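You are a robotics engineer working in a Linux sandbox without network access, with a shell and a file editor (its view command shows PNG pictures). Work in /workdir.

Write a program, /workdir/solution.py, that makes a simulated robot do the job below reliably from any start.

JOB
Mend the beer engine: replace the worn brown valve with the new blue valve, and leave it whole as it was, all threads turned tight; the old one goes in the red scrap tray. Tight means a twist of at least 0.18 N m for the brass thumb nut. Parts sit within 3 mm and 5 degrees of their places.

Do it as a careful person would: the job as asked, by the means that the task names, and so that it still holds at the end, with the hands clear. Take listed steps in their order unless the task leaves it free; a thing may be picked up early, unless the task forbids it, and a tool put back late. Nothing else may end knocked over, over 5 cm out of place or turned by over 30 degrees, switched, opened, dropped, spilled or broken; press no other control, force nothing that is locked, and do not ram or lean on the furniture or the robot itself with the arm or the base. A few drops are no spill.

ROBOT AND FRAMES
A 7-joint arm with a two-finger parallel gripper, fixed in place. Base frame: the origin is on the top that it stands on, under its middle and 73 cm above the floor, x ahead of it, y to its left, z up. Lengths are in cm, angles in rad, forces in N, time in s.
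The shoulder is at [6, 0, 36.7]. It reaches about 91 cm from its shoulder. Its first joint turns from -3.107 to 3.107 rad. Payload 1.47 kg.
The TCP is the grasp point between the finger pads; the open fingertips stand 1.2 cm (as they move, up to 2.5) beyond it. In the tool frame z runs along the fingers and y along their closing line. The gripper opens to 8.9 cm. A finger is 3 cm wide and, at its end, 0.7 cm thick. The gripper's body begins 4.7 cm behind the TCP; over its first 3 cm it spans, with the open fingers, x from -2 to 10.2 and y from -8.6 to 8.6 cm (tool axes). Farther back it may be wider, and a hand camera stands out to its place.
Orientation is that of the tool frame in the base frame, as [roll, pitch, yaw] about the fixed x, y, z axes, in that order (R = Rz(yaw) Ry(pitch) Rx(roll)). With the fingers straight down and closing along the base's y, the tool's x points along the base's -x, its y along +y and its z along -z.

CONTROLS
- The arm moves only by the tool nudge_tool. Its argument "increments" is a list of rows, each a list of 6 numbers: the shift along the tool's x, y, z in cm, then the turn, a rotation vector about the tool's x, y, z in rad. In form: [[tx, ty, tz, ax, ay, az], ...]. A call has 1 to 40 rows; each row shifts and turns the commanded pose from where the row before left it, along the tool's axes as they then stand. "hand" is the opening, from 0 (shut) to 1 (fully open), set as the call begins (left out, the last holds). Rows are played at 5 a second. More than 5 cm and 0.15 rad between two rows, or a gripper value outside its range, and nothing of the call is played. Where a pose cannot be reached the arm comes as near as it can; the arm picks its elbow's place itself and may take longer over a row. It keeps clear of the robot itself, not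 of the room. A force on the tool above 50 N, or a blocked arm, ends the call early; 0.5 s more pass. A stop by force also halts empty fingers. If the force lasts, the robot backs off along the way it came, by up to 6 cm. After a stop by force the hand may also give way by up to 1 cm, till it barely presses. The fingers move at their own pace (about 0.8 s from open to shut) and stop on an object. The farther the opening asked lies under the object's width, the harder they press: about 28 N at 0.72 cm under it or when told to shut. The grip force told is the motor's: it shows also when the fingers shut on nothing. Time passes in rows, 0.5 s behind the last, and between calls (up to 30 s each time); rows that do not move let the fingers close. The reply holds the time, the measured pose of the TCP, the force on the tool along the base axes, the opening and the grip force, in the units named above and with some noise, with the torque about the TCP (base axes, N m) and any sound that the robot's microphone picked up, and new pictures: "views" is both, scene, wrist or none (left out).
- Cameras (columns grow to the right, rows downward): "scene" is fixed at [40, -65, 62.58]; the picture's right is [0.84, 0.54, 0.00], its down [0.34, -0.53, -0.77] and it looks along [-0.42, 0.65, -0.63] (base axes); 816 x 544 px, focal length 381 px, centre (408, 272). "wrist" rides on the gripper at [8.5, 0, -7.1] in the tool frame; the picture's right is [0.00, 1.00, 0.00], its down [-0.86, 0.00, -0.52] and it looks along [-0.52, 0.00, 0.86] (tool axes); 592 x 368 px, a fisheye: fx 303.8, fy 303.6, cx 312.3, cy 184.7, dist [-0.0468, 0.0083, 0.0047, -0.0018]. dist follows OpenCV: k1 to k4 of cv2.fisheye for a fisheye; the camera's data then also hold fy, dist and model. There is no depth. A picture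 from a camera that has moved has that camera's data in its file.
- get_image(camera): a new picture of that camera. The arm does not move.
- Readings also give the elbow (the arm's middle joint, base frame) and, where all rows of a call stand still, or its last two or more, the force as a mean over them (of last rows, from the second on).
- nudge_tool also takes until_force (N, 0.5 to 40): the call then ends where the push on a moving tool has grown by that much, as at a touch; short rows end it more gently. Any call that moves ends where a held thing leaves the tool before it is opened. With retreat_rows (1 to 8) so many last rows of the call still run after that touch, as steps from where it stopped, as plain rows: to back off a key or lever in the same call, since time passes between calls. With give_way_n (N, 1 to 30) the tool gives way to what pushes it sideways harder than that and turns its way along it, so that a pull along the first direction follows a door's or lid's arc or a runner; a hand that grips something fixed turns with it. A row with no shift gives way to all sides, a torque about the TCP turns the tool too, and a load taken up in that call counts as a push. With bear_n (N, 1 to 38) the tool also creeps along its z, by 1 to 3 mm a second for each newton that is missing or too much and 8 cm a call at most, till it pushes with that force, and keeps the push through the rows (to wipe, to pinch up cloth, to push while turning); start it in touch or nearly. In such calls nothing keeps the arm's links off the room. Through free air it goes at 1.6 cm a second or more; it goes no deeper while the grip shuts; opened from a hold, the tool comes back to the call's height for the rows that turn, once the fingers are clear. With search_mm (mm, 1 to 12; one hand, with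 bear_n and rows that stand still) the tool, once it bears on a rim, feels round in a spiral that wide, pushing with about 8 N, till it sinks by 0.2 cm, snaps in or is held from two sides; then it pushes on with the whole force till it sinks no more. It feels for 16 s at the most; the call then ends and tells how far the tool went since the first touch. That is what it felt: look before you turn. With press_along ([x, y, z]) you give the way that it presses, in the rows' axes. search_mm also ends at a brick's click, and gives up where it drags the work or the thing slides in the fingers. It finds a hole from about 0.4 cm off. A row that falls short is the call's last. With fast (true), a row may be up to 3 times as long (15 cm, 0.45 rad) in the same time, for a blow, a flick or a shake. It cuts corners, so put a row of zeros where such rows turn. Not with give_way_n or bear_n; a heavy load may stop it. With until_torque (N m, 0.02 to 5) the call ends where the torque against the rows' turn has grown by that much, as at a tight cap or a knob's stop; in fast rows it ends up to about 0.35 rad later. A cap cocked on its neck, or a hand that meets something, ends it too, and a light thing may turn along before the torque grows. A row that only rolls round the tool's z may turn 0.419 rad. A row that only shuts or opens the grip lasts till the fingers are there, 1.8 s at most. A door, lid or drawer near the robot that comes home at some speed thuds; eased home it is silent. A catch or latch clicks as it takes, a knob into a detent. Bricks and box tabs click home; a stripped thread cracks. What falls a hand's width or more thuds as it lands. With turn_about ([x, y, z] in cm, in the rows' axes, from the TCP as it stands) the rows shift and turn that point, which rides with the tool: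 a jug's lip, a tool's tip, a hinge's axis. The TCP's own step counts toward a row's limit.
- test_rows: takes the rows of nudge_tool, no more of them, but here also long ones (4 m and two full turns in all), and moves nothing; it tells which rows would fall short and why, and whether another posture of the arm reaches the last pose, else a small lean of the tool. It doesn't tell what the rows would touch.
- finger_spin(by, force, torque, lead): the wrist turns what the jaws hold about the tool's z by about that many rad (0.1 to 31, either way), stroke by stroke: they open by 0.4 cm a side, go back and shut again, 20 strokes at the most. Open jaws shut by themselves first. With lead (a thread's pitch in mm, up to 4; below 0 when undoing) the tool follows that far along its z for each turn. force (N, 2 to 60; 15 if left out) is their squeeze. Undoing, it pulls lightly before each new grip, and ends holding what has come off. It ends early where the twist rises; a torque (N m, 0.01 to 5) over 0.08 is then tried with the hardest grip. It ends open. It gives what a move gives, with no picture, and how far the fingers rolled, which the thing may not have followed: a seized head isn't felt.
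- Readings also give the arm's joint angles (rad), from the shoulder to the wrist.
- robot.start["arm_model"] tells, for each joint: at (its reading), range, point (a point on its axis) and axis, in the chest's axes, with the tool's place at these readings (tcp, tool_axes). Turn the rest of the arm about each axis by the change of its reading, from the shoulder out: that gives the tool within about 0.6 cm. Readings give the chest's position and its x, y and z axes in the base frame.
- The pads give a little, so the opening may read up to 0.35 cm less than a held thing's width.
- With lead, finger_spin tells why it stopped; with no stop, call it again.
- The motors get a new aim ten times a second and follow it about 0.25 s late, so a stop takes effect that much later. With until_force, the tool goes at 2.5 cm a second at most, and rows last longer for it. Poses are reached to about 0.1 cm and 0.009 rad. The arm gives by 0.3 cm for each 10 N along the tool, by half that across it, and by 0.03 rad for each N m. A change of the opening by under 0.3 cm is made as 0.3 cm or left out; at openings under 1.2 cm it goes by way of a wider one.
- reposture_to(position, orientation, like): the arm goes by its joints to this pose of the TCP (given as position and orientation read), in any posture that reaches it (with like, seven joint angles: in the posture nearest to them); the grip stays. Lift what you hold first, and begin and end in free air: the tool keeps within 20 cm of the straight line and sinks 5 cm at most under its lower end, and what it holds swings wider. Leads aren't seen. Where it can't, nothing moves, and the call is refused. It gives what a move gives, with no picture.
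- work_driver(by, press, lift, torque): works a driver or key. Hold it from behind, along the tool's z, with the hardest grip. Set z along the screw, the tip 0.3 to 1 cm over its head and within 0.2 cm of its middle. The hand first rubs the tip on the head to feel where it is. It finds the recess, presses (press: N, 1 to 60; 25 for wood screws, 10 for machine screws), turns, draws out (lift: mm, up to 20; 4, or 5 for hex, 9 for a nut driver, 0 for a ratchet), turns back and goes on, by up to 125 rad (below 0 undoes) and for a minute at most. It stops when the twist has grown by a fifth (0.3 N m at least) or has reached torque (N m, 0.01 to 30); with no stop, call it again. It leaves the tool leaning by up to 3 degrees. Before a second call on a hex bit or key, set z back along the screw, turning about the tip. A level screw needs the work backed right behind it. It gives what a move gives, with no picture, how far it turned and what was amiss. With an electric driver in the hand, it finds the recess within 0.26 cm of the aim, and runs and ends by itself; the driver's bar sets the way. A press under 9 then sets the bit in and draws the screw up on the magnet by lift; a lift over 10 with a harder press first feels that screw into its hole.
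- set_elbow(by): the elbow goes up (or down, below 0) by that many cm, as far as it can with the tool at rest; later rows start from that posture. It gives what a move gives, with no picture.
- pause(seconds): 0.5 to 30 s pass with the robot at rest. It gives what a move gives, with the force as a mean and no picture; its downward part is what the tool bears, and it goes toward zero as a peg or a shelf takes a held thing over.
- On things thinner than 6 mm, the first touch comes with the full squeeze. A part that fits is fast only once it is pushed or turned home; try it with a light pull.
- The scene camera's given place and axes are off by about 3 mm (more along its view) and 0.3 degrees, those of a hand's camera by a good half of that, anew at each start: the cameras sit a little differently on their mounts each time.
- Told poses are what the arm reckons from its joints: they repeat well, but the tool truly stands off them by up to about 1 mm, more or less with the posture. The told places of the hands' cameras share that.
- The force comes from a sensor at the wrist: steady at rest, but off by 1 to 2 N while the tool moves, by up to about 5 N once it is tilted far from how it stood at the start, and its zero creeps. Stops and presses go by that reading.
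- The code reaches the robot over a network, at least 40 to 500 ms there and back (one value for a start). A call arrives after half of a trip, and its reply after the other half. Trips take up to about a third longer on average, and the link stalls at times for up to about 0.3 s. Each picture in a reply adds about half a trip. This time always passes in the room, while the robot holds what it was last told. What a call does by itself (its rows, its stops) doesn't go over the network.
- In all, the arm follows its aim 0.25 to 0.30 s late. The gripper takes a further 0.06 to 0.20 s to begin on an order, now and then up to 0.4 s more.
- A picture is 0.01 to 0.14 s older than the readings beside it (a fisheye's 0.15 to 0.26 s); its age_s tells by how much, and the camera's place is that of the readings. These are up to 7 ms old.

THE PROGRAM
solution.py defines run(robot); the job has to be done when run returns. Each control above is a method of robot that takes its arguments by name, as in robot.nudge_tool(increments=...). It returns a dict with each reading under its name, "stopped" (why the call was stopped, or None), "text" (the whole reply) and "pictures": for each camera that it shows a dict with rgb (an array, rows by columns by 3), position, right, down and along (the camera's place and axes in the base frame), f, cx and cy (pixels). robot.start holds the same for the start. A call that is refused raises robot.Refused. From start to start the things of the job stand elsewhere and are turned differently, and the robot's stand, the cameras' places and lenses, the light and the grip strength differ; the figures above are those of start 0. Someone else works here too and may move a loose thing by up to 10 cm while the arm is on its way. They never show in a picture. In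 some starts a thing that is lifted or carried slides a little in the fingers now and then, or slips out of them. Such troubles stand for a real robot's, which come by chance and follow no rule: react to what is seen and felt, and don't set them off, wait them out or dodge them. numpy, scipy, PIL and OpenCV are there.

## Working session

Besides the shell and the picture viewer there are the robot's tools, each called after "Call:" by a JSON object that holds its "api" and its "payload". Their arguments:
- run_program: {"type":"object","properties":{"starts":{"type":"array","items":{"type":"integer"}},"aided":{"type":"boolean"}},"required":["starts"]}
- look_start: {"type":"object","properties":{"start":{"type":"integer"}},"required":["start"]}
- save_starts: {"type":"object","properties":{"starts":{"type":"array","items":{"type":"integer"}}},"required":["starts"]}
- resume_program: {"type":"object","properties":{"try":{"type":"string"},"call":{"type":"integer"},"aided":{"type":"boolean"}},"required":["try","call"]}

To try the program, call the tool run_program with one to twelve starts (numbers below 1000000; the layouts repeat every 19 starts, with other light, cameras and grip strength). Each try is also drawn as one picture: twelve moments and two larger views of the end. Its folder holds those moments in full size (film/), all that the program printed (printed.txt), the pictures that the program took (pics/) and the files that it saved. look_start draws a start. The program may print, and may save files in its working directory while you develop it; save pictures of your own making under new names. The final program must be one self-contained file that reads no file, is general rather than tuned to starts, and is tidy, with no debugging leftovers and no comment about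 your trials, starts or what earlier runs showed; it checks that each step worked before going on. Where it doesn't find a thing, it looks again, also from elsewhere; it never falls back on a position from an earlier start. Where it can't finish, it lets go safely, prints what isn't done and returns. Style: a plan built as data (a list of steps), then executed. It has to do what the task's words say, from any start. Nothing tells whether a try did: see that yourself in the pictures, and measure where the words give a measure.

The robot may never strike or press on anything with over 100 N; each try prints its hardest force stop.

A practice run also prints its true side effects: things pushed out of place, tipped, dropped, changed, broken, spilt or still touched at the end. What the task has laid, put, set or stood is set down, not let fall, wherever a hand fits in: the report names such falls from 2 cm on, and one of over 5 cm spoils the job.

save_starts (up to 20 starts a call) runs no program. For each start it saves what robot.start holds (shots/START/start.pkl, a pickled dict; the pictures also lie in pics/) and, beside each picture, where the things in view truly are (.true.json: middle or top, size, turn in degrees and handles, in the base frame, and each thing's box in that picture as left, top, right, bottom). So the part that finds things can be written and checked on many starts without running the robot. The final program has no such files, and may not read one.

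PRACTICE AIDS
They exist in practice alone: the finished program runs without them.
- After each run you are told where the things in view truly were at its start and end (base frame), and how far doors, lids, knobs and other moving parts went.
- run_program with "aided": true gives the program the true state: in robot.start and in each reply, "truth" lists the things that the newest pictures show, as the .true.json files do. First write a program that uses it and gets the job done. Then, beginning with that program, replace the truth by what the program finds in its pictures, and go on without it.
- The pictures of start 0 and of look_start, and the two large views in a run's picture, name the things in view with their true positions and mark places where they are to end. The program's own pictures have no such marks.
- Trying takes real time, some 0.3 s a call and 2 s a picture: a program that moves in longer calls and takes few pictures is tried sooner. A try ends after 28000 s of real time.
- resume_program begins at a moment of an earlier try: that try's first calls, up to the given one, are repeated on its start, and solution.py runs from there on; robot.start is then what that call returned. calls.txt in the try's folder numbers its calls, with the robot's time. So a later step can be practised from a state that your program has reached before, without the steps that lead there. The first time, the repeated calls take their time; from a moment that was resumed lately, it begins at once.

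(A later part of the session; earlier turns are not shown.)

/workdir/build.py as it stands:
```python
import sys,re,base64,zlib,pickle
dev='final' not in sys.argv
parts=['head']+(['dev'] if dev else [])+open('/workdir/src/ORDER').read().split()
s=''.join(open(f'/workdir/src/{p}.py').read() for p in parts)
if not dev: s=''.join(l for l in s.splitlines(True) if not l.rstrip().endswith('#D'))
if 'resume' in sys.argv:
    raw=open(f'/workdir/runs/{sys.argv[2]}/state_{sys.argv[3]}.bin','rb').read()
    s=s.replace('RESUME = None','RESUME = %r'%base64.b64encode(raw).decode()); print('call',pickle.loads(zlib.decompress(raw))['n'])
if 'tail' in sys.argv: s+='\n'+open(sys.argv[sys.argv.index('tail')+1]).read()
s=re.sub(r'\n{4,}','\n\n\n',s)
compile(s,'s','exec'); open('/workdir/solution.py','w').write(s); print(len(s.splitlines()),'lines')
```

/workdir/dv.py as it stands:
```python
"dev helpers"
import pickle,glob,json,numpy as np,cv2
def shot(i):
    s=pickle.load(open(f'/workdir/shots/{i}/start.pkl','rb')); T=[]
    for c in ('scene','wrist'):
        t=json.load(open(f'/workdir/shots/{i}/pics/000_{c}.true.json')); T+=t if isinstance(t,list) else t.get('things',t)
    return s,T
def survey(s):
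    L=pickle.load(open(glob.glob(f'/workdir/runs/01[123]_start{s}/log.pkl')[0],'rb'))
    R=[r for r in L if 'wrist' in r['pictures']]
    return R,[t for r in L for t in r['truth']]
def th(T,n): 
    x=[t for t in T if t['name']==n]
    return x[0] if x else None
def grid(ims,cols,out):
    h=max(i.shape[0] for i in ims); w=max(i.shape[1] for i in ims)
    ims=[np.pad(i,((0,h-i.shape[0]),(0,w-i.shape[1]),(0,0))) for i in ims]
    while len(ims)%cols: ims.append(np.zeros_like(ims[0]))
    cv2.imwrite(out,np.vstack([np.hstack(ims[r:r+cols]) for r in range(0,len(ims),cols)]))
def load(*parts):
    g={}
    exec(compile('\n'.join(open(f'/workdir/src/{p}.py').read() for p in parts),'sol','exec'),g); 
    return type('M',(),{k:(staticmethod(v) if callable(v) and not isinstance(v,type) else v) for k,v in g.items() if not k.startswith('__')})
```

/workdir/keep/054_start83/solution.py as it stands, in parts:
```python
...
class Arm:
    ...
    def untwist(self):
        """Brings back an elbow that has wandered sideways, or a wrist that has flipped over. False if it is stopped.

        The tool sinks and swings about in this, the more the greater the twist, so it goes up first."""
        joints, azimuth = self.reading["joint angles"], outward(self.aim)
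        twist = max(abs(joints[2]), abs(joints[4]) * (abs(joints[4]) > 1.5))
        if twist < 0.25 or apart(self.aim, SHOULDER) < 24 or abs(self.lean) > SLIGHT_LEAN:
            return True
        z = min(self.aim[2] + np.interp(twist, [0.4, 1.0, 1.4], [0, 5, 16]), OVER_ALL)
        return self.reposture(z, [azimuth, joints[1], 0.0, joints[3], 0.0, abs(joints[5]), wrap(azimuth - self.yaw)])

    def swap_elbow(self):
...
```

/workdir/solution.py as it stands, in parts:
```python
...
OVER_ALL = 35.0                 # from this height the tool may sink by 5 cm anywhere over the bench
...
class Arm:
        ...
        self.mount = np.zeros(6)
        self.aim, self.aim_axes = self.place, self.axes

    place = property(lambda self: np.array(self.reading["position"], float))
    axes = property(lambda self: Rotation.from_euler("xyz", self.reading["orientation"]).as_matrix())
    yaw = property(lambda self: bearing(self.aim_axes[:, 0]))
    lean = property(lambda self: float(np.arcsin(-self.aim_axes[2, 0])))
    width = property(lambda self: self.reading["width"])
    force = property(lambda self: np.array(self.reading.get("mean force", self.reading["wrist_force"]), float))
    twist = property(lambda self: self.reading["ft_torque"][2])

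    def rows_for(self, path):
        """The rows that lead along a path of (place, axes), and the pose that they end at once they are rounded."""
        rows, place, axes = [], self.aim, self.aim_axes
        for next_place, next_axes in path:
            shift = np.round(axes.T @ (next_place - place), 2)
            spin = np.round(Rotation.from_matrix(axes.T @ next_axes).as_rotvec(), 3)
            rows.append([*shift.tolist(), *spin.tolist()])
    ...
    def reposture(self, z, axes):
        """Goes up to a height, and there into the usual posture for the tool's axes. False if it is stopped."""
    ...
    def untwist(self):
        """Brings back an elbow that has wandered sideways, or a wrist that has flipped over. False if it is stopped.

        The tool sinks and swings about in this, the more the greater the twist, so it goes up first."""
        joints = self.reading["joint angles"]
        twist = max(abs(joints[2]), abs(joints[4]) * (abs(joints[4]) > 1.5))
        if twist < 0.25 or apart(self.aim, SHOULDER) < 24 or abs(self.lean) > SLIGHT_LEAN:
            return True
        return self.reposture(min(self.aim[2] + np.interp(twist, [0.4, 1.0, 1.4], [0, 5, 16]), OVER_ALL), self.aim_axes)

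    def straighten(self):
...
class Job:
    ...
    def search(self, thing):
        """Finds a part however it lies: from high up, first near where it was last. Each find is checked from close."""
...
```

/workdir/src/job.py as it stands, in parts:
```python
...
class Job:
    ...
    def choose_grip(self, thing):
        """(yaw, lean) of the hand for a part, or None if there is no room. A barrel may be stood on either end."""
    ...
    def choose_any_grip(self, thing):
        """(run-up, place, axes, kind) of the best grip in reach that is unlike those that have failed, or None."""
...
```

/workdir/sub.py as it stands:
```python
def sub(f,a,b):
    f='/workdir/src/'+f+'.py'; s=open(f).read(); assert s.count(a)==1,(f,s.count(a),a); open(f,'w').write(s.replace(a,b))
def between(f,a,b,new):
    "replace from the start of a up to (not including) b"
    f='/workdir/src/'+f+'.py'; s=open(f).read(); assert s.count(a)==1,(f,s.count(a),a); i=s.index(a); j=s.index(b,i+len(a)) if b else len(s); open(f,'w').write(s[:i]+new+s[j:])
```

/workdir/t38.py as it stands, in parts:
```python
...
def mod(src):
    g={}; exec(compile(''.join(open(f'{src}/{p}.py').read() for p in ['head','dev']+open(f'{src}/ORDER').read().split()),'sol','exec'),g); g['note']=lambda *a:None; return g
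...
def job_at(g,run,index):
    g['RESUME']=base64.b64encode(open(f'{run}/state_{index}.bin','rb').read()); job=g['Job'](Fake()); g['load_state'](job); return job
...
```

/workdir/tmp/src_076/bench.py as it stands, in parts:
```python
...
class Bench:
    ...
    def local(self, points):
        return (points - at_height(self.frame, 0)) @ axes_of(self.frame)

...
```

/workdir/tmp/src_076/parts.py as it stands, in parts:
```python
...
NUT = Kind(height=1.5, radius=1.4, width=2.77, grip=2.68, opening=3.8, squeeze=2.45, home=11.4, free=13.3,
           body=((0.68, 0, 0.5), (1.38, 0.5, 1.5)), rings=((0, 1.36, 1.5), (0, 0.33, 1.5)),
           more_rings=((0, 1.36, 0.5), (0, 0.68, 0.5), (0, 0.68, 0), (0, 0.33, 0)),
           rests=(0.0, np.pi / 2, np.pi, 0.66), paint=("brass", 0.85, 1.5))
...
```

```bash
cd /workdir; for s in 100 210; do echo == $s; grep -n -B4 -A7 "TROUBLE.*slipped" runs/081_start$s/log.txt | cut -c1-260 | tail -13; grep "leaflet" runs/081_start$s/log.txt | cut -c1-100; done; ls runs/081_start100/pics | tail -4
```

```text
== 100
--
147-471 764s at top plate T(0.02 -0.07 z0.0 t0 y0.0)
148-476 769s hold top plate [-0.03 0.00 2.41] -0.00 seen [-0.03 -0.03 2.41] w 5.59 H[0.015 -0.006 2.41]t0
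149-476 769s carry 32 ([34.00 -8.00 2.00] [28.00 -8.00 2.00] [23.00 -8.00 2.00] [20.00 -7.00 4.00] [16.00 -4.00 5.00] [14.00 1.00 5.00] [11.00 5.00 5.00] [9.00 7.00 8.00] [6.00 7.00 12.00] [4.00 5.00 17.00] [1.00 1.00 17.00])
150-478 778s !! stopped in row 31: the held thing left the tool; the commanded pose is now the measured one
151:479 779s TROUBLE the top plate slipped out of the fingers
152-490 797s guess top plate 0.70 [27.32 17.59 2.28 2.86 -0.50 -3.09] T(0.09 0.01 z0.0 t180 y-2.0)
153-503 837s checked ((0.86 [27.29 17.59 2.34 2.86 -0.50 -3.10])) T(0.11 0.01 z0.0 t180 y-2.0)
154-503 837s grip top plate inf -0.69 0.00
155-503 837s TROUBLE there is no room to grip the top plate
156-503 837s grip top plate inf -0.69 0.00
157-503 837s TROUBLE there is no room to grip the top plate
158-503 837s grip top plate inf -0.69 0.00
26 48s leaflet (1 4.62 12.61 -0.02) ((new valve [50.63 -2.28 0.00 0.00 0.00 0.00]) (tray [55.40 9.66
== 210
53-154 277s carry 41 ([5.00 -0.00 15.00] [6.00 0.00 15.00] [8.00 0.00 14.00] [11.00 -1.00 11.00] [12.00 -3.00 9.00] [14.00 -5.00 7.00] [14.00 -8.00 4.00] [9.00 -10.00 4.00] [7.00 -12.00 2.00] [5.00 -12.00 2.00] [3.00 -12.00 2.00] [1.00 -11.00 2.00] [-1.00 -10.
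54-156 285s !! heard: thud
55-156 285s !! stopped in row 12: the held thing left the tool; the commanded pose is now the measured one
56-157 286s !! heard: thud, thud
57:157 286s TROUBLE the far nut slipped out of the fingers
58-199 347s guess far nut 0.33 [29.30 49.28 1.84 1.68 -1.11 -0.10] T(-0.24 1.05 z0.0 t0 y15.0)
59-213 398s checked ((0.12 [29.79 50.88 1.74 -0.84 1.14 0.97])) T(-1.27 0.69 z0.0 t0 y15.0)
60-213 398s TROUBLE the far nut is not to be found
61-251 459s TROUBLE the far nut is not to be found
62-290 548s TROUBLE the far nut is not to be found
63-329 637s TROUBLE the far nut is not to be found
64-368 720s TROUBLE the far nut is not to be found
25 42s leaflet (1 5.28 12.28 0.10) ((new valve [36.84 30.31 0.00 0.00 0.00 0.00]) (tray [37.48 43.53
551_wrist.json
551_wrist.png
555_wrist.json
555_wrist.png
```

View /workdir/runs/081_start100/film.png

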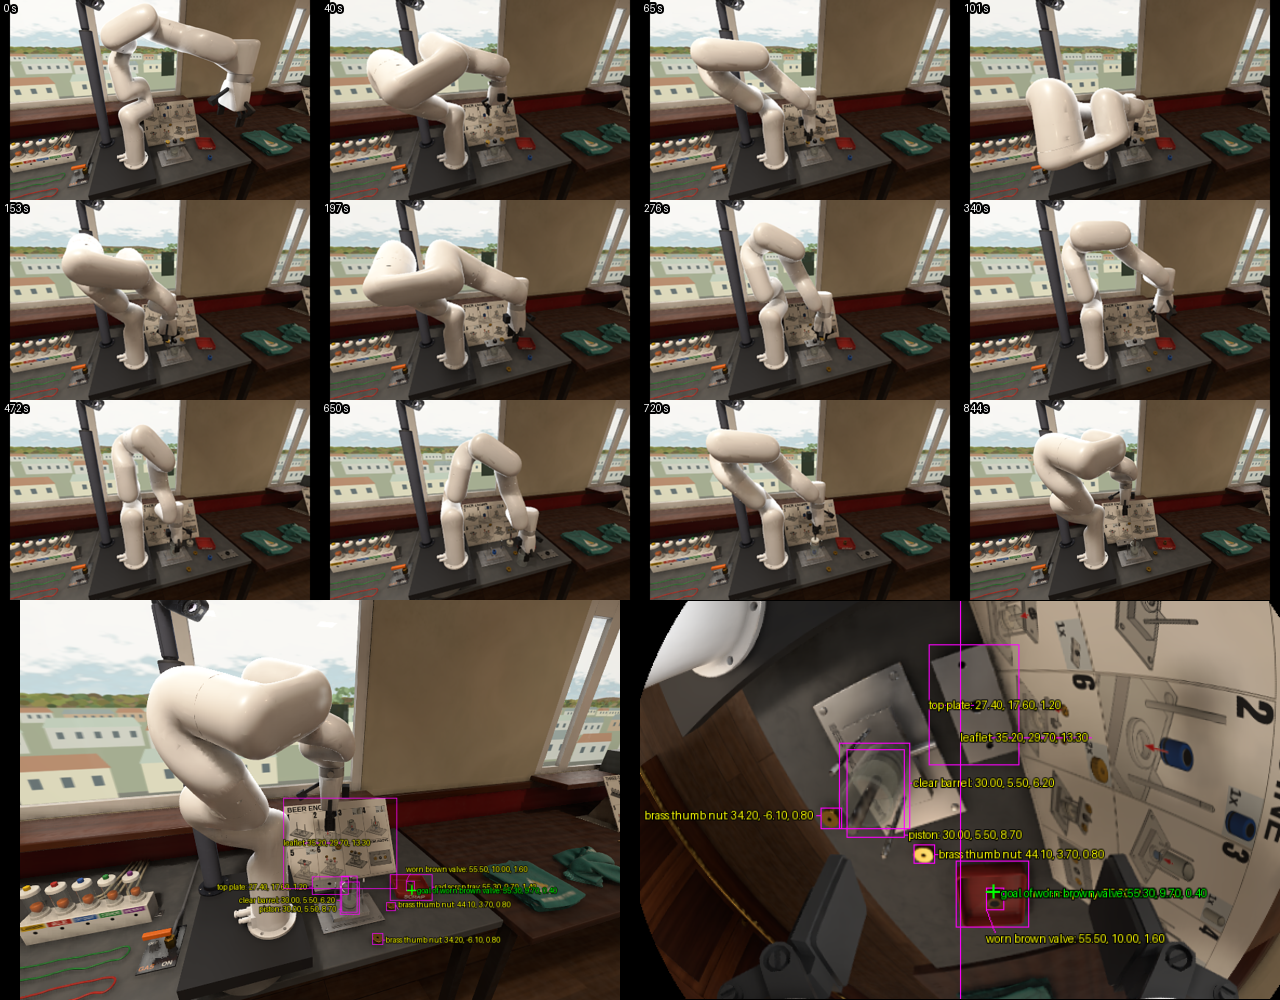

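```bash
cd /workdir && python3 build.py final && awk 'length>120' solution.py; python3 - <<'E'
from sub import *
a='''        return self.reposture(min(self.aim[2] + np.interp(twist, [0.4, 1.0, 1.4], [0, 5, 16]), OVER_ALL), self.aim_axes)
'''
sub('arm',a,'''        z = min(self.aim[2] + np.interp(twist, [0.4, 1.0, 1.4], [0, 5, 16]), OVER_ALL)
        return self.reposture(z, self.aim_axes)
''')
E
python3 build.py final && python3 lint.py; awk 'length>120' solution.py; grep -n "note(\|truth\|#D\|open(\|pickle" solution.py; grep -n "self\.opening\|arm\.opening\|\.force\b" solution.py; tail -38 solution.py
```

```text
2099 lines
2100 lines
unused top []
788:        self.opening = self.width
906:        self.opening = opening
        for action in (self.free_hand, self.lower_load, self.withdraw):
            with suppress(Trouble, self.robot.Refused):
                action()


PLAN = [
    ("find_engine",),
    ("measure_engine",),
    ("survey_bench",),
    ("unscrew", "near nut"),
    ("unscrew", "far nut"),
    ("remove", "top plate"),
    ("remove", "piston"),
    ("remove", "barrel"),
    ("scrap", "old valve"),
    ("fit_valve", "new valve"),
    ("fit_barrel", "barrel"),
    ("fit_piston", "piston"),
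    ("fit_plate", "top plate"),
    ("run_on", "far nut"),
    ("run_on", "near nut"),
    ("tighten", "near nut"),
    ("tighten", "far nut"),
    ("tighten", "near nut"),
    ("withdraw",),
]


def run(robot):
    job = Job(robot)
    for index, step in enumerate(PLAN):
        try:
            job.do(*step)
        except (Trouble, robot.Refused) as trouble:
            job.give_up()
            print(f"Stopped: {trouble}. Not done:", "; ".join(" ".join(step) for step in PLAN[index:]))
            return
    print("The beer engine is mended.")
```

```bash
cd /workdir && python3 - <<'E'
from sub import *
sub('arm','        self.opening = self.width\n','')
sub('arm','        self.opening = opening\n','')
sub('arm','self.reading["wrist_force"]), float))\n','self.reading["wrist_force"]), float))  #D\n')
E
python3 build.py final && python3 lint.py && python3 - <<'E'
import ast,re
s=open('/workdir/solution.py').read(); t=ast.parse(s)
loads={n.attr for n in ast.walk(t) if isinstance(n,ast.Attribute) and isinstance(n.ctx,ast.Load)}|{n.id for n in ast.walk(t) if isinstance(n,ast.Name) and isinstance(n.ctx,ast.Load)}|{n.value for n in ast.walk(t) if isinstance(n,ast.Constant) and isinstance(n.value,str)}
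stores={n.attr for n in ast.walk(t) if isinstance(n,ast.Attribute) and isinstance(n.ctx,ast.Store)}|{n.name for n in ast.walk(t) if isinstance(n,ast.FunctionDef)}
print('never read:',sorted(stores-loads))
for f in ast.walk(t):
    if isinstance(f,ast.FunctionDef):
        st={n.id for n in ast.walk(f) if isinstance(n,ast.Name) and isinstance(n.ctx,ast.Store)}|{a.arg for a in f.args.args}
        ld={n.id for n in ast.walk(f) if isinstance(n,ast.Name) and isinstance(n.ctx,ast.Load)}
        if st-ld-{'_','self'}: print(f.name,st-ld-{'_','self'})
print([l.strip() for l in s.splitlines() if re.search(r'(#|""").*\b(trial|tries|runs? \d|start \d|debug)',l)])
import solution; print('imports ok')
E
grep -n "arm\.opening\|\.force\b" solution.py; cp solution.py tmp/final_082.py
```

```text
2097 lines
unused top []
never read: ['__init__', 'run']
[]
imports ok
```

Call:
{"api": "run_program", "payload": {"starts": [536,537,538,539,540,541,542,543,544,545,546,547], "aided": false}}

```text
start 536: the program ran to its end; ended at 1315 s after 903 calls; force stops 0; side effects: none; picture: runs/082_start536/film.png
truly, at the start (base frame, cm): blue valve middle [51.0, 2.3, 1.2], turned -24.0 degrees; clear barrel middle [35.0, 5.7, 6.2], turned 0.0 degrees; piston middle [35.0, 5.7, 8.7], turned 0.0 degrees; top plate middle [35.0, 5.7, 11.4], turned 0.0 degrees; brass thumb nut middle [30.4, 5.7, 12.1], turned 0.0 degrees; brass thumb nut middle [39.6, 5.7, 12.1], turned 0.0 degrees; scrap tray top [63.0, 9.2, 0.4], turned 0.0 degrees
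truly, at the end (base frame, cm): clear barrel middle [35.1, 5.7, 6.2], turned 0.0 degrees; piston middle [35.1, 5.7, 8.7], turned 0.0 degrees; top plate middle [35.0, 5.7, 11.4], turned 0.0 degrees; brass thumb nut middle [30.4, 5.7, 12.2], turned 49.0 degrees; brass thumb nut middle [39.6, 5.7, 12.2], turned 89.0 degrees; worn brown valve middle [63.0, 9.1, 1.6], turned -14.0 degrees; scrap tray top [63.0, 9.2, 0.4], turned 0.0 degrees; leaflet middle [41.8, 30.6, 13.3], turned -1.0 degrees; red scrap tray middle [63.0, 9.2, 1.4], turned 0.0 degrees
The beer engine is mended.

start 537: the program ran to its end; ended at 1735 s after 1075 calls; force stops 0; side effects: none; picture: runs/082_start537/film.png
truly, at the start (base frame, cm): blue valve middle [50.7, -2.3, 1.2], turned -97.0 degrees; clear barrel middle [30.0, 5.7, 6.2], turned 0.0 degrees; piston middle [30.0, 5.7, 8.7], turned 0.0 degrees; top plate middle [30.0, 5.7, 11.4], turned 0.0 degrees; brass thumb nut middle [25.4, 5.7, 12.1], turned 0.0 degrees; brass thumb nut middle [34.6, 5.7, 12.1], turned 0.0 degrees; scrap tray top [55.3, 9.7, 0.4], turned -17.0 degrees
truly, at the end (base frame, cm): clear barrel middle [30.1, 5.7, 6.2], turned 116.0 degrees; piston middle [30.0, 5.7, 8.7], turned 1.0 degrees; top plate middle [30.0, 5.7, 11.4], turned 0.0 degrees; brass thumb nut middle [25.4, 5.7, 12.2], turned 55.0 degrees; brass thumb nut middle [34.6, 5.7, 12.2], turned 66.0 degrees; worn brown valve middle [55.4, 9.9, 1.6], turned -27.0 degrees; scrap tray top [55.3, 9.7, 0.4], turned -17.0 degrees; leaflet middle [35.2, 28.0, 13.3], turned 1.0 degrees; red scrap tray middle [55.3, 9.7, 1.4], turned -17.0 degrees
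Trying again: the barrel slipped out of the fingers.
The beer engine is mended.

start 538: the program ran to its end; ended at 1690 s after 871 calls; force stops 0; side effects: none; picture: runs/082_start538/film.png
truly, at the start (base frame, cm): blue valve middle [42.4, -30.8, 1.2], turned 2.0 degrees; clear barrel middle [28.8, -20.7, 6.2], turned -45.0 degrees; piston middle [28.8, -20.7, 8.7], turned -45.0 degrees; top plate middle [28.8, -20.7, 11.4], turned -45.0 degrees; brass thumb nut middle [25.5, -17.5, 12.1], turned -45.0 degrees; brass thumb nut middle [32.0, -24.0, 12.1], turned -45.0 degrees; scrap tray top [51.1, -38.0, 0.4], turned -45.0 degrees; leaflet middle [39.4, -1.6, 13.3], turned -54.0 degrees; red scrap tray middle [51.1, -38.0, 1.4], turned -45.0 degrees
truly, at the end (base frame, cm): clear barrel middle [28.9, -20.8, 6.2], turned -46.0 degrees; piston middle [28.9, -20.8, 8.7], turned -46.0 degrees; top plate middle [28.8, -20.7, 11.4], turned -45.0 degrees; brass thumb nut middle [25.5, -17.5, 12.2], turned 9.0 degrees; brass thumb nut middle [32.0, -24.0, 12.2], turned 37.0 degrees; worn brown valve middle [51.3, -38.1, 1.6], turned -55.0 degrees; scrap tray top [51.1, -38.0, 0.4], turned -45.0 degrees; leaflet middle [39.4, -1.6, 13.3], turned -54.0 degrees; red scrap tray middle [51.1, -38.0, 1.4], turned -45.0 degrees
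The beer engine is mended.

start 539: the program ran to its end; ended at 1550 s after 947 calls; force stops 0; side effects: none; picture: runs/082_start539/film.png
truly, at the start (base frame, cm): blue valve middle [48.0, -1.6, 1.2], turned 95.0 degrees; clear barrel middle [35.0, 5.7, 6.2], turned 0.0 degrees; piston middle [35.0, 5.7, 8.7], turned 0.0 degrees; top plate middle [35.0, 5.7, 11.4], turned 0.0 degrees; brass thumb nut middle [30.4, 5.7, 12.1], turned 0.0 degrees; brass thumb nut middle [39.6, 5.7, 12.1], turned 0.0 degrees; scrap tray top [57.2, 0.4, 0.4], turned 96.0 degrees; leaflet middle [43.1, 23.7, 13.3], turned -2.0 degrees; red scrap tray middle [57.2, 0.4, 1.4], turned 96.0 degrees
truly, at the end (base frame, cm): clear barrel middle [35.0, 5.7, 6.2], turned -1.0 degrees; piston middle [35.1, 5.7, 8.7], turned 0.0 degrees; top plate middle [35.1, 5.7, 11.4], turned 0.0 degrees; brass thumb nut middle [30.4, 5.7, 12.2], turned 47.0 degrees; brass thumb nut middle [39.6, 5.7, 12.2], turned 113.0 degrees; worn brown valve middle [57.3, 0.3, 1.6], turned -8.0 degrees; scrap tray top [57.2, 0.4, 0.4], turned 96.0 degrees; leaflet middle [43.1, 23.7, 13.3], turned -2.0 degrees; red scrap tray middle [57.2, 0.4, 1.4], turned 96.0 degrees
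The beer engine is mended.

start 540: the program ran to its end; ended at 1836 s after 1254 calls; force stops 0; side effects: none; picture: runs/082_start540/film.png
truly, at the start (base frame, cm): blue valve middle [36.2, 34.6, 1.2], turned -67.0 degrees; clear barrel middle [24.2, 25.2, 6.2], turned 45.0 degrees; piston middle [24.2, 25.2, 8.7], turned 45.0 degrees; top plate middle [24.2, 25.2, 11.4], turned 45.0 degrees; brass thumb nut middle [21.0, 22.0, 12.1], turned 45.0 degrees; brass thumb nut middle [27.5, 28.5, 12.1], turned 45.0 degrees; scrap tray top [41.6, 47.5, 0.4], turned 45.0 degrees; red scrap tray middle [41.6, 47.5, 1.4], turned 45.0 degrees
truly, at the end (base frame, cm): clear barrel middle [24.4, 25.3, 6.2], turned 46.0 degrees; piston middle [24.3, 25.3, 8.7], turned 49.0 degrees; top plate middle [24.3, 25.3, 11.4], turned 45.0 degrees; brass thumb nut middle [21.0, 22.0, 12.2], turned -19.0 degrees; brass thumb nut middle [27.5, 28.5, 12.2], turned 121.0 degrees; worn brown valve middle [41.8, 47.8, 1.6], turned 31.0 degrees; scrap tray top [41.6, 47.5, 0.4], turned 45.0 degrees; leaflet middle [8.6, 41.6, 13.3], turned 45.0 degrees; red scrap tray middle [41.6, 47.5, 1.4], turned 45.0 degrees
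Trying again: the piston does not come to rest where it should.
Trying again: the near nut slipped out of the fingers.
Trying again: the near nut slipped out of the fingers.
The beer engine is mended.

start 541: the program ran to its end; ended at 1399 s after 923 calls; force stops 0; side effects: none; picture: runs/082_start541/film.png
truly, at the start (base frame, cm): blue valve middle [27.0, 42.4, 1.2], turned -175.0 degrees; clear barrel middle [20.7, 28.8, 6.2], turned 45.0 degrees; piston middle [20.7, 28.8, 8.7], turned 45.0 degrees; top plate middle [20.7, 28.8, 11.4], turned 45.0 degrees; brass thumb nut middle [17.5, 25.5, 12.1], turned 45.0 degrees; brass thumb nut middle [24.0, 32.0, 12.1], turned 45.0 degrees; scrap tray top [36.1, 49.2, 0.4], turned -156.0 degrees; red scrap tray middle [36.1, 49.2, 1.4], turned -156.0 degrees
truly, at the end (base frame, cm): clear barrel middle [20.8, 28.9, 6.2], turned 44.0 degrees; piston middle [20.8, 28.8, 8.7], turned 46.0 degrees; top plate middle [20.8, 28.8, 11.4], turned 45.0 degrees; brass thumb nut middle [17.5, 25.5, 12.2], turned 77.0 degrees; brass thumb nut middle [24.0, 32.0, 12.2], turned 107.0 degrees; worn brown valve middle [35.9, 49.3, 1.6], turned 11.0 degrees; scrap tray top [36.1, 49.2, 0.4], turned -156.0 degrees; leaflet middle [8.4, 50.6, 13.3], turned 42.0 degrees; red scrap tray middle [36.1, 49.2, 1.4], turned -156.0 degrees
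The beer engine is mended.

start 542: the program ran to its end; ended at 1258 s after 926 calls; force stops 0; side effects: none; picture: runs/082_start542/film.png
truly, at the start (base frame, cm): blue valve middle [30.8, -9.6, 1.2], turned 142.0 degrees; clear barrel middle [41.9, -7.6, 6.2], turned 135.0 degrees; piston middle [41.9, -7.6, 8.7], turned 135.0 degrees; top plate middle [41.9, -7.6, 11.4], turned 135.0 degrees; brass thumb nut middle [45.2, -10.8, 12.1], turned 135.0 degrees; brass thumb nut middle [38.7, -4.3, 12.1], turned 135.0 degrees; scrap tray top [26.6, 5.8, 0.4], turned -28.0 degrees; leaflet middle [28.7, -26.9, 13.3], turned 134.0 degrees
truly, at the end (base frame, cm): clear barrel middle [42.0, -7.6, 6.2], turned 135.0 degrees; piston middle [41.9, -7.6, 8.7], turned 135.0 degrees; top plate middle [41.9, -7.5, 11.4], turned 135.0 degrees; brass thumb nut middle [45.2, -10.8, 12.2], turned -177.0 degrees; brass thumb nut middle [38.7, -4.3, 12.2], turned 162.0 degrees; worn brown valve middle [29.3, 4.3, 1.6], turned 137.0 degrees; scrap tray top [26.6, 5.8, 0.4], turned -28.0 degrees; leaflet middle [28.7, -26.9, 13.3], turned 134.0 degrees; red scrap tray middle [26.6, 5.8, 1.4], turned -28.0 degrees
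truly, parts that move: orange gas valve turns from 0 (shut) to 90 (open) degrees: 0 at the start, 0 to 0 on the way, 0 at the end
The beer engine is mended.

start 543: the program ran to its end; ended at 1322 s after 909 calls; force stops 0; side effects: none; picture: runs/082_start543/film.png
truly, at the start (base frame, cm): blue valve middle [26.9, 36.6, 1.2], turned 77.0 degrees; clear barrel middle [20.7, 21.7, 6.2], turned 45.0 degrees; piston middle [20.7, 21.7, 8.7], turned 45.0 degrees; top plate middle [20.7, 21.7, 11.4], turned 45.0 degrees; brass thumb nut middle [17.5, 18.5, 12.1], turned 45.0 degrees; brass thumb nut middle [24.0, 25.0, 12.1], turned 45.0 degrees; scrap tray top [38.0, 44.0, 0.4], turned 45.0 degrees; red scrap tray middle [38.0, 44.0, 1.4], turned 45.0 degrees
truly, at the end (base frame, cm): clear barrel middle [20.8, 21.8, 6.2], turned 45.0 degrees; piston middle [20.7, 21.7, 8.7], turned 44.0 degrees; top plate middle [20.7, 21.7, 11.4], turned 45.0 degrees; brass thumb nut middle [17.5, 18.5, 12.2], turned 97.0 degrees; brass thumb nut middle [24.0, 25.0, 12.2], turned 118.0 degrees; worn brown valve middle [38.2, 43.9, 1.6], turned 32.0 degrees; scrap tray top [38.0, 44.0, 0.4], turned 45.0 degrees; leaflet middle [8.5, 42.6, 13.3], turned 44.0 degrees; red scrap tray middle [38.0, 44.0, 1.4], turned 45.0 degrees
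The beer engine is mended.

start 544: the program ran to its end; ended at 367 s after 184 calls; force stops 0; side effects: none; picture: runs/082_start544/film.png
truly, at the start (base frame, cm): blue valve middle [23.7, -21.0, 1.2], turned -73.0 degrees; clear barrel middle [24.3, -35.0, 6.2], turned 90.0 degrees; piston middle [24.3, -35.0, 8.7], turned 90.0 degrees; top plate middle [24.3, -35.0, 11.4], turned 90.0 degrees; brass thumb nut middle [24.3, -39.6, 12.1], turned 90.0 degrees; brass thumb nut middle [24.3, -30.4, 12.1], turned 90.0 degrees; scrap tray top [25.6, -9.2, 0.4], turned 106.0 degrees; red scrap tray middle [25.6, -9.2, 1.4], turned 106.0 degrees
truly, at the end (base frame, cm): blue valve middle [23.7, -21.0, 1.2], turned -73.0 degrees; clear barrel middle [24.3, -35.0, 6.2], turned 91.0 degrees; piston middle [24.3, -35.0, 8.7], turned 90.0 degrees; top plate middle [24.3, -35.0, 11.4], turned 91.0 degrees; brass thumb nut middle [24.3, -39.6, 12.1], turned 90.0 degrees; brass thumb nut middle [28.6, -34.1, 2.0], turned -106.0 degrees; scrap tray top [25.6, -9.2, 0.4], turned 106.0 degrees; leaflet middle [2.6, -35.6, 13.3], turned 87.0 degrees; red scrap tray middle [25.6, -9.2, 1.4], turned 106.0 degrees
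truly, parts that move: orange gas valve turns from 0 (shut) to 90 (open) degrees: 0 at the start, 0 to 0 on the way, 0 at the end
Trying again: the near nut slipped out of the fingers.
Trying again: there is no room to grip the near nut.
Trying again: there is no room to grip the near nut.
Trying again: there is no room to grip the near nut.
Trying again: there is no room to grip the near nut.
Trying again: there is no room to grip the near nut.
Stopped: there is no room to grip the near nut. Not done: unscrew near nut; unscrew far nut; remove top plate; remove piston; remove barrel; scrap old valve; fit_valve new valve; fit_barrel barrel; fit_piston piston; fit_plate top plate; run_on far nut; run_on near nut; tighten near nut; tighten far nut; tighten near nut; withdraw

start 545: the program ran to its end; ended at 1255 s after 912 calls; force stops 0; side effects: none; picture: runs/082_start545/film.png
truly, at the start (base frame, cm): blue valve middle [15.3, 36.4, 1.2], turned 161.0 degrees; clear barrel middle [20.7, 28.8, 6.2], turned 45.0 degrees; piston middle [20.7, 28.8, 8.7], turned 45.0 degrees; top plate middle [20.7, 28.8, 11.4], turned 45.0 degrees; brass thumb nut middle [17.5, 25.5, 12.1], turned 45.0 degrees; brass thumb nut middle [24.0, 32.0, 12.1], turned 45.0 degrees; scrap tray top [38.0, 51.1, 0.4], turned 45.0 degrees; leaflet middle [3.1, 43.2, 13.3], turned 46.0 degrees
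truly, at the end (base frame, cm): clear barrel middle [20.9, 28.8, 6.2], turned 45.0 degrees; piston middle [20.8, 28.8, 8.7], turned 45.0 degrees; top plate middle [20.7, 28.8, 11.4], turned 45.0 degrees; brass thumb nut middle [17.5, 25.5, 12.1], turned 51.0 degrees; brass thumb nut middle [24.0, 32.0, 12.1], turned 97.0 degrees; worn brown valve middle [38.2, 51.1, 1.6], turned 31.0 degrees; scrap tray top [38.0, 51.1, 0.4], turned 45.0 degrees; leaflet middle [3.1, 43.2, 13.3], turned 46.0 degrees; red scrap tray middle [38.0, 51.1, 1.4], turned 45.0 degrees
The beer engine is mended.

start 546: the program ran to its end; ended at 1722 s after 907 calls; force stops 0; side effects: none; picture: runs/082_start546/film.png
truly, at the start (base frame, cm): blue valve middle [32.1, -35.6, 1.2], turned 45.0 degrees; clear barrel middle [28.8, -20.7, 6.2], turned -45.0 degrees; piston middle [28.8, -20.7, 8.7], turned -45.0 degrees; top plate middle [28.8, -20.7, 11.4], turned -45.0 degrees; brass thumb nut middle [25.5, -17.5, 12.1], turned -45.0 degrees; brass thumb nut middle [32.0, -24.0, 12.1], turned -45.0 degrees; scrap tray top [51.1, -38.0, 0.4], turned -45.0 degrees
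truly, at the end (base frame, cm): clear barrel middle [28.8, -20.6, 6.2], turned -45.0 degrees; piston middle [28.8, -20.6, 8.7], turned -45.0 degrees; top plate middle [28.8, -20.7, 11.4], turned -45.0 degrees; brass thumb nut middle [25.5, -17.5, 12.2], turned 16.0 degrees; brass thumb nut middle [32.0, -24.0, 12.2], turned 33.0 degrees; worn brown valve middle [51.0, -38.1, 1.6], turned -59.0 degrees; scrap tray top [51.1, -38.0, 0.4], turned -45.0 degrees; leaflet middle [45.7, -4.5, 13.3], turned -41.0 degrees; red scrap tray middle [51.1, -38.0, 1.4], turned -45.0 degrees
The beer engine is mended.

start 547: the program ran to its end; ended at 1276 s after 920 calls; force stops 0; side effects: none; picture: runs/082_start547/film.png
truly, at the start (base frame, cm): blue valve middle [14.5, -43.0, 1.2], turned 42.0 degrees; clear barrel middle [5.7, -35.0, 6.2], turned -90.0 degrees; piston middle [5.7, -35.0, 8.7], turned -90.0 degrees; top plate middle [5.7, -35.0, 11.4], turned -90.0 degrees; brass thumb nut middle [5.7, -30.4, 12.1], turned -90.0 degrees; brass thumb nut middle [5.7, -39.6, 12.1], turned -90.0 degrees; scrap tray top [10.2, -55.2, 0.4], turned 22.0 degrees
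truly, at the end (base frame, cm): clear barrel middle [5.8, -35.1, 6.2], turned -90.0 degrees; piston middle [5.8, -35.0, 8.7], turned -90.0 degrees; top plate middle [5.8, -35.0, 11.4], turned -90.0 degrees; brass thumb nut middle [5.7, -30.4, 12.2], turned -29.0 degrees; brass thumb nut middle [5.7, -39.6, 12.2], turned -9.0 degrees; worn brown valve middle [10.3, -55.2, 1.6], turned -81.0 degrees; scrap tray top [10.2, -55.2, 0.4], turned 22.0 degrees; leaflet middle [30.0, -34.5, 13.3], turned -89.0 degrees; red scrap tray middle [10.2, -55.2, 1.4], turned 22.0 degrees
The beer engine is mended.
```

View /workdir/runs/082_start544/film.png

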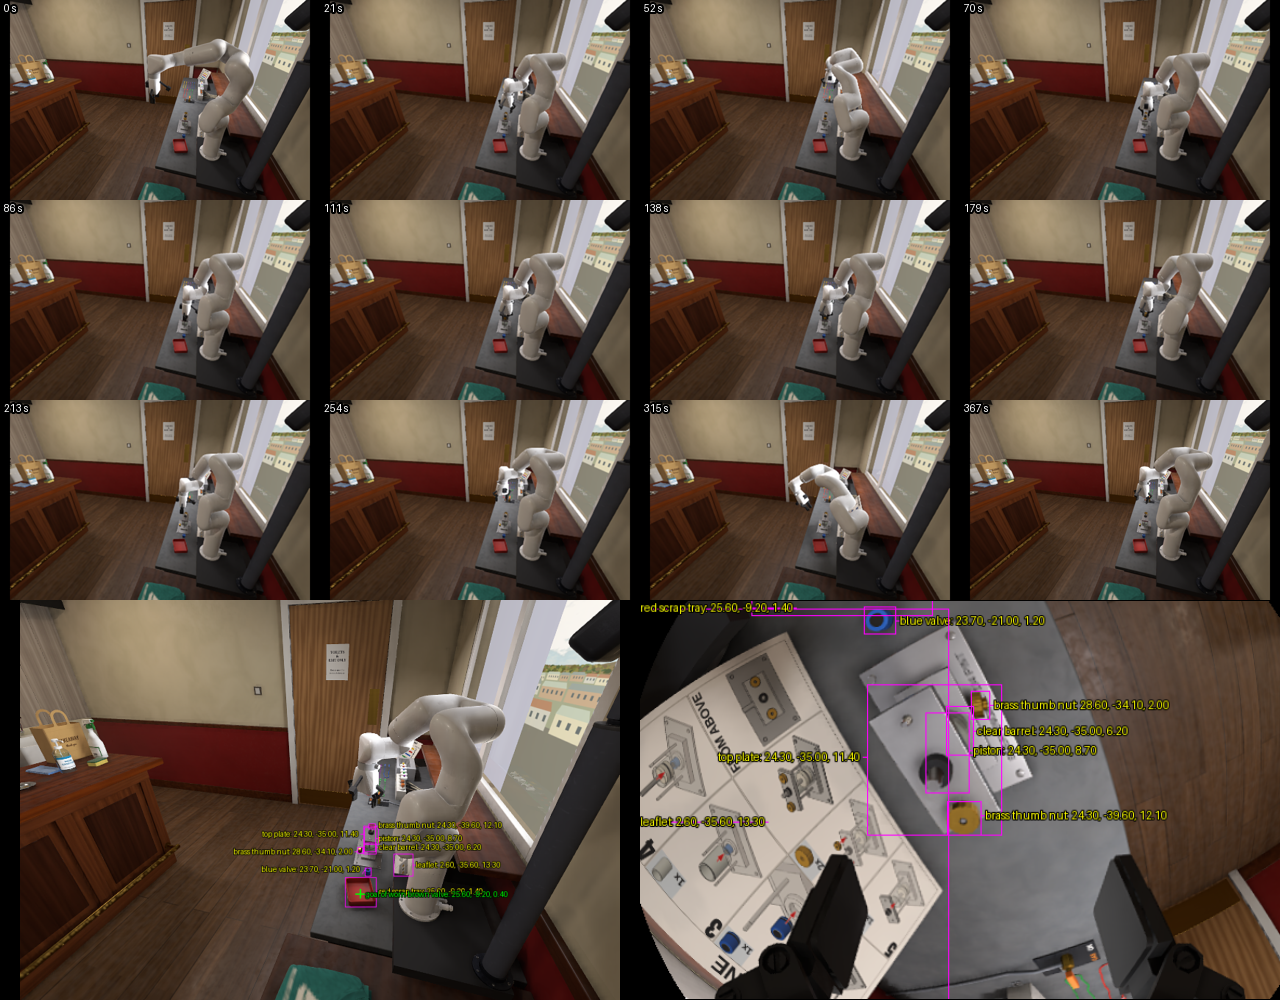

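```bash
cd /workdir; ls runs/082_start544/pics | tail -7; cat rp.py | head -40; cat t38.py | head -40
```

```text
207_wrist.png
210_wrist.json
210_wrist.png
214_wrist.json
214_wrist.png
219_wrist.json
219_wrist.png
"pictures of a run as Views"
from dv import *
import os,zlib
from PIL import Image
os.chdir('/workdir/tmp')
M=load('head','dev','parts','view','fit','bench','arm','route','job')
np.set_printoptions(precision=2,suppress=True,linewidth=200)
def log(run):
    f=open(f'/workdir/runs/{run}/log.pkl','rb'); L=[]
    while True:
        try: L.append(pickle.load(f))
        except EOFError: return L
def mount(run):
    for l in open(f'/workdir/runs/{run}/log.txt'):
        if ' mount ' in l: return np.array([float(x) for x in l.split('[')[1].split(']')[0].split()])
def pics(run):
    "call number of the log -> picture file"
    L=[d['n'] for d in log(run) if d['call'][0]=='get_image' and d['call'][1]['camera']=='wrist']
    F=sorted(glob.glob(f'/workdir/runs/{run}/pics/*_wrist.png'),key=lambda f:int(f.split('/')[-1].split('_')[0]))[1:]
    assert len(L)==len(F),(len(L),len(F)); return dict(zip(L,F))
def view(f,m):
    p=json.load(open(f[:-4]+'.json')); p['rgb']=np.array(Image.open(f).convert('RGB')); return M.View(p,m)
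def crop(v,p,half,size=150):
    u,w=v.project(np.array(p,float)); s=size/(2*half*v.scale(np.array(p,float)))
    A=np.array([[s,0,size/2-s*u],[0,s,size/2-s*w]])
    return cv2.warpAffine(v.picture['rgb'][...,::-1].astype(np.uint8),A,(size,size),flags=cv2.INTER_CUBIC),A
def overlay(v,kind,pose,half,size=250,green=False):
    im,A=crop(v.greenness if green else v,M.middle(kind,pose),half,size); im=im.copy()
    pts,_=M.outline(kind.whole,pose,v.eye)
    for q in v.project(M.placed(pts,pose))[::2]: cv2.circle(im,tuple(int(x) for x in A@[*q,1]),0,(0,0,255),-1)
    return im
import sys,glob,pickle,zlib,time,os,numpy as np,cv2,base64
from multiprocessing import Pool
os.chdir('/workdir/tmp')
def mod(src):
    g={}; exec(compile(''.join(open(f'{src}/{p}.py').read() for p in ['head','dev']+open(f'{src}/ORDER').read().split()),'sol','exec'),g); g['note']=lambda *a:None; return g
class Fake:
    Refused=KeyError
    def __init__(s): s.start=dict(position=[30,0,30],orientation=[3.14,0,0],width=3.0,grasp_force=20,**{'joint angles':[0]*7})
def job_at(g,run,index):
    g['RESUME']=base64.b64encode(open(f'{run}/state_{index}.bin','rb').read()); job=g['Job'](Fake()); g['load_state'](job); return job
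STEPS=[(9,'new valve',4.4),(10,'barrel',5.9),(11,'piston',11.7),(12,'top plate',15.9),(13,'far nut',14.3),(14,'near nut',14.3)]
def route(g,run,index,name,z,back=False):
    job=job_at(g,run,index); th=job.things[name]; arm=job.arm; yaw=th.pose[3] if 'valve' not in name else job.engine_yaw(th.kind)
    def put(place,yaw):
        arm.aim,arm.aim_axes=place,g['tool_axes'](yaw); arm.reading=dict(position=place,orientation=g['Rotation'].from_matrix(arm.aim_axes).as_euler('xyz'),width=th.kind.width,grasp_force=20,**{'joint angles':[0]*6+[g['wrap'](g['outward'](place)-yaw)]})
    put(g['grip_place'](th.kind,th.pose,yaw,0.0),yaw); job.foot_seen=lambda p:(None,0); g['truth_in_hand']=lambda n:''; pose=th.pose; job.register(th)
    out=[]; job.rise=lambda z:out.append(g['at_height'](arm.aim,z)); arm.follow=lambda p,*a,**k:out.extend(x for x,_ in p)
    ey=job.engine_yaw(th.kind); t=time.time()
    if back:
        put(job.tool_for(job.home_of(th),13.3,g['tool_axes'](ey)),g['outward'](job.home_of(th))+2.3); job.carry(job.tool_for(pose,2,g['tool_axes'](yaw)),yaw)
    else: job.carry(job.tool_for(job.home_of(th),z,g['tool_axes'](ey)),ey)
    P=np.array(out)-[0,0,job.hold.foot[2]]
    return job,P,time.time()-t
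def one(run):
    G=[mod('/workdir/tmp/src_065'),mod('/workdir/src')]; ims=[]; T=0
    for index,name,z,back in [s+(False,) for s in STEPS[1:]]+[STEPS[-1]+(True,)]:
        im=np.full((170,290,3),255,np.uint8); px=lambda p:(int(120+4.5*p[0]),int(85-4.5*p[1]))
        for k,g in enumerate(G):
            job,P,dt=route(g,run,index,name,z,back); b=job.bench; T=max(T,dt*k)
            if k==0:
                for p in g['lattice']([0,0],40,0.5).reshape(-1,3)[(lambda e:(e>0.2)&(e<0.9))(b.edge_from(g['placed'](g['lattice']([0,0],40,0.5).reshape(-1,3),job.frame)))]: cv2.circle(im,px(p),1,(150,200,255),-1)
                for p in b.local(job.obstacles()): cv2.circle(im,px(p),1,(200,200,200) if p[2]<7 else (130,130,130),-1)
            for p in b.local(P): cv2.circle(im,px(p),1 if k==0 else int(1+p[2]/4),(0,0,255) if k==0 else (255,0,0),1)
        cv2.putText(im,run.split('start')[1]+' '+name+' back'*back,(2,10),0,0.4,(0,0,0)); ims.append(im)
    return np.hstack(ims),T
if __name__=='__main__':
    runs=[r for a in sys.argv[1:] for r in sorted(glob.glob('/workdir/runs/'+a))]
    R=Pool(6).map(one,runs); cv2.imwrite('m.png',np.vstack([r[0] for r in R])); print([round(r[1],1) for r in R])
```

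```bash
cd /workdir && cat > t43.py <<'E'
from t38 import *
def one(a):
    run,k=a; g=mod('/workdir/src'); job=job_at(g,'/workdir/runs/'+run,3); job.arm.can_reach=lambda *a:True
    rng=np.random.default_rng(k); nut=job.things['near nut']; NUT=g['NUT']
    while True:
        x,y=rng.uniform(-9,9),rng.uniform(-5.5,5.5); tip=rng.choice([np.pi/2,np.pi/2,np.pi,0.66,0]); yaw=rng.uniform(0,6.3)
        if k==0: x,y,tip,yaw=-0.9,4.3,np.pi/2,np.pi/2
        if k==1: x,y,tip,yaw=-0.9,4.3,np.pi/2,-np.pi/2
        pose=g['resting'](NUT,g['placed'](np.array([x,y,0.6]),job.frame),g['turn']([0,0,yaw+job.frame[3]])@g['turn']([0,tip,0]))
        own=job.bench.local(g['placed'](g['shape'](NUT),pose))
        if not ((np.abs(own[:,0])<6)&(np.abs(own[:,1])<3.1)).any(): break
    res=''
    for gone in ([],['top plate'],['piston','barrel']):
        for n in gone: job.things[n].pose=None
        nut.pose=pose.copy()
        res+='U' if job.choose_grip(nut) else 'A' if job.choose_any_grip(nut) else '-'
        if res[-1]!='-': break
    return run,round(x,1),round(y*job.bench.leaflet[0],1),round(tip,2),round(yaw,1),res
if __name__=='__main__':
    runs=['081_start202','081_start202']+[r.split('/')[-1] for r in sorted(glob.glob('/workdir/runs/081_*'))]*8
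    R=Pool(6).map(one,[(r,k) for k,r in enumerate(runs)])
    import collections; print(collections.Counter(r[-1] for r in R)); print(R[:2])
    for r in R[2:]:
        if r[-1][0]=='-': print(r)
E
time python3 t43.py
```

```text
Counter({'A': 58, 'U': 13, '-A': 11, '---': 9, '--A': 7})
[('081_start202', -0.9, -4.3, 1.57, 1.6, 'A'), ('081_start202', -0.9, -4.3, 1.57, -1.6, 'A')]
('081_start100', -8.0, -2.5, np.float64(1.57), 3.5, '--A')
('081_start112', -7.5, -2.9, np.float64(1.57), 3.7, '--A')
('081_start118', -8.0, -1.3, np.float64(3.14), 2.6, '-A')
('081_start44', -6.3, 4.7, np.float64(0.66), 0.4, '-A')
('081_start100', -7.9, 1.6, np.float64(3.14), 4.6, '---')
('081_start410', 2.4, 5.3, np.float64(0.66), 2.7, '--A')
('081_start44', -2.7, -4.8, np.float64(3.14), 2.9, '---')
('081_start509', -7.4, 2.7, np.float64(3.14), 4.5, '-A')
('081_start113', -8.1, -1.9, np.float64(0.66), 5.5, '--A')
('081_start410', -8.1, -4.3, np.float64(3.14), 2.2, '---')
('081_start509', 2.4, -5.3, np.float64(3.14), 3.5, '-A')
('081_start84', -7.8, -3.5, np.float64(3.14), 5.3, '-A')
('081_start118', 8.2, 2.9, np.float64(0.66), 5.2, '-A')
('081_start210', 2.7, -5.0, np.float64(3.14), 5.3, '---')
('081_start40', -1.6, 4.8, np.float64(0.66), 5.8, '---')
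('081_start410', 8.4, -0.3, np.float64(3.14), 5.5, '-A')
('081_start113', 0.9, 5.2, np.float64(3.14), 2.5, '---')
('081_start84', -1.2, 5.5, np.float64(0.66), 6.3, '--A')
('081_start112', 1.1, 5.4, np.float64(0.0), 3.2, '---')
('081_start118', -8.1, 0.2, np.float64(1.57), 1.4, '--A')
('081_start44', -5.3, -5.0, np.float64(0.66), 3.3, '-A')
('081_start202', -1.5, -4.6, np.float64(1.57), 5.3, '-A')
('081_start410', -8.2, 5.3, np.float64(0.0), 0.2, '--A')
('081_start84', -8.2, -0.3, np.float64(3.14), 3.0, '-A')
('081_start40', 1.8, -4.7, np.float64(3.14), 2.1, '---')
('081_start44', 0.7, 4.5, np.float64(3.14), 2.4, '---')
('081_start84', -8.1, -1.6, np.float64(0.0), 5.9, '-A')
real	1m19.286s
user	2m30.045s
sys	0m1.961s
```

```bash
cd /workdir && cmp solution.py tmp/final_082.py && echo same && wc -l solution.py && python3 lint.py; awk 'length>120' solution.py | wc -l; grep -n -i -E "open\(|pickle|imwrite|\.save|truth|start [0-9]|run [0-9]|trial" solution.py | head -20; python3 -c "import ast;ast.parse(open('solution.py').read());print('ok')"
```

```text
same
2097 solution.py
unused top []
0
ok
```

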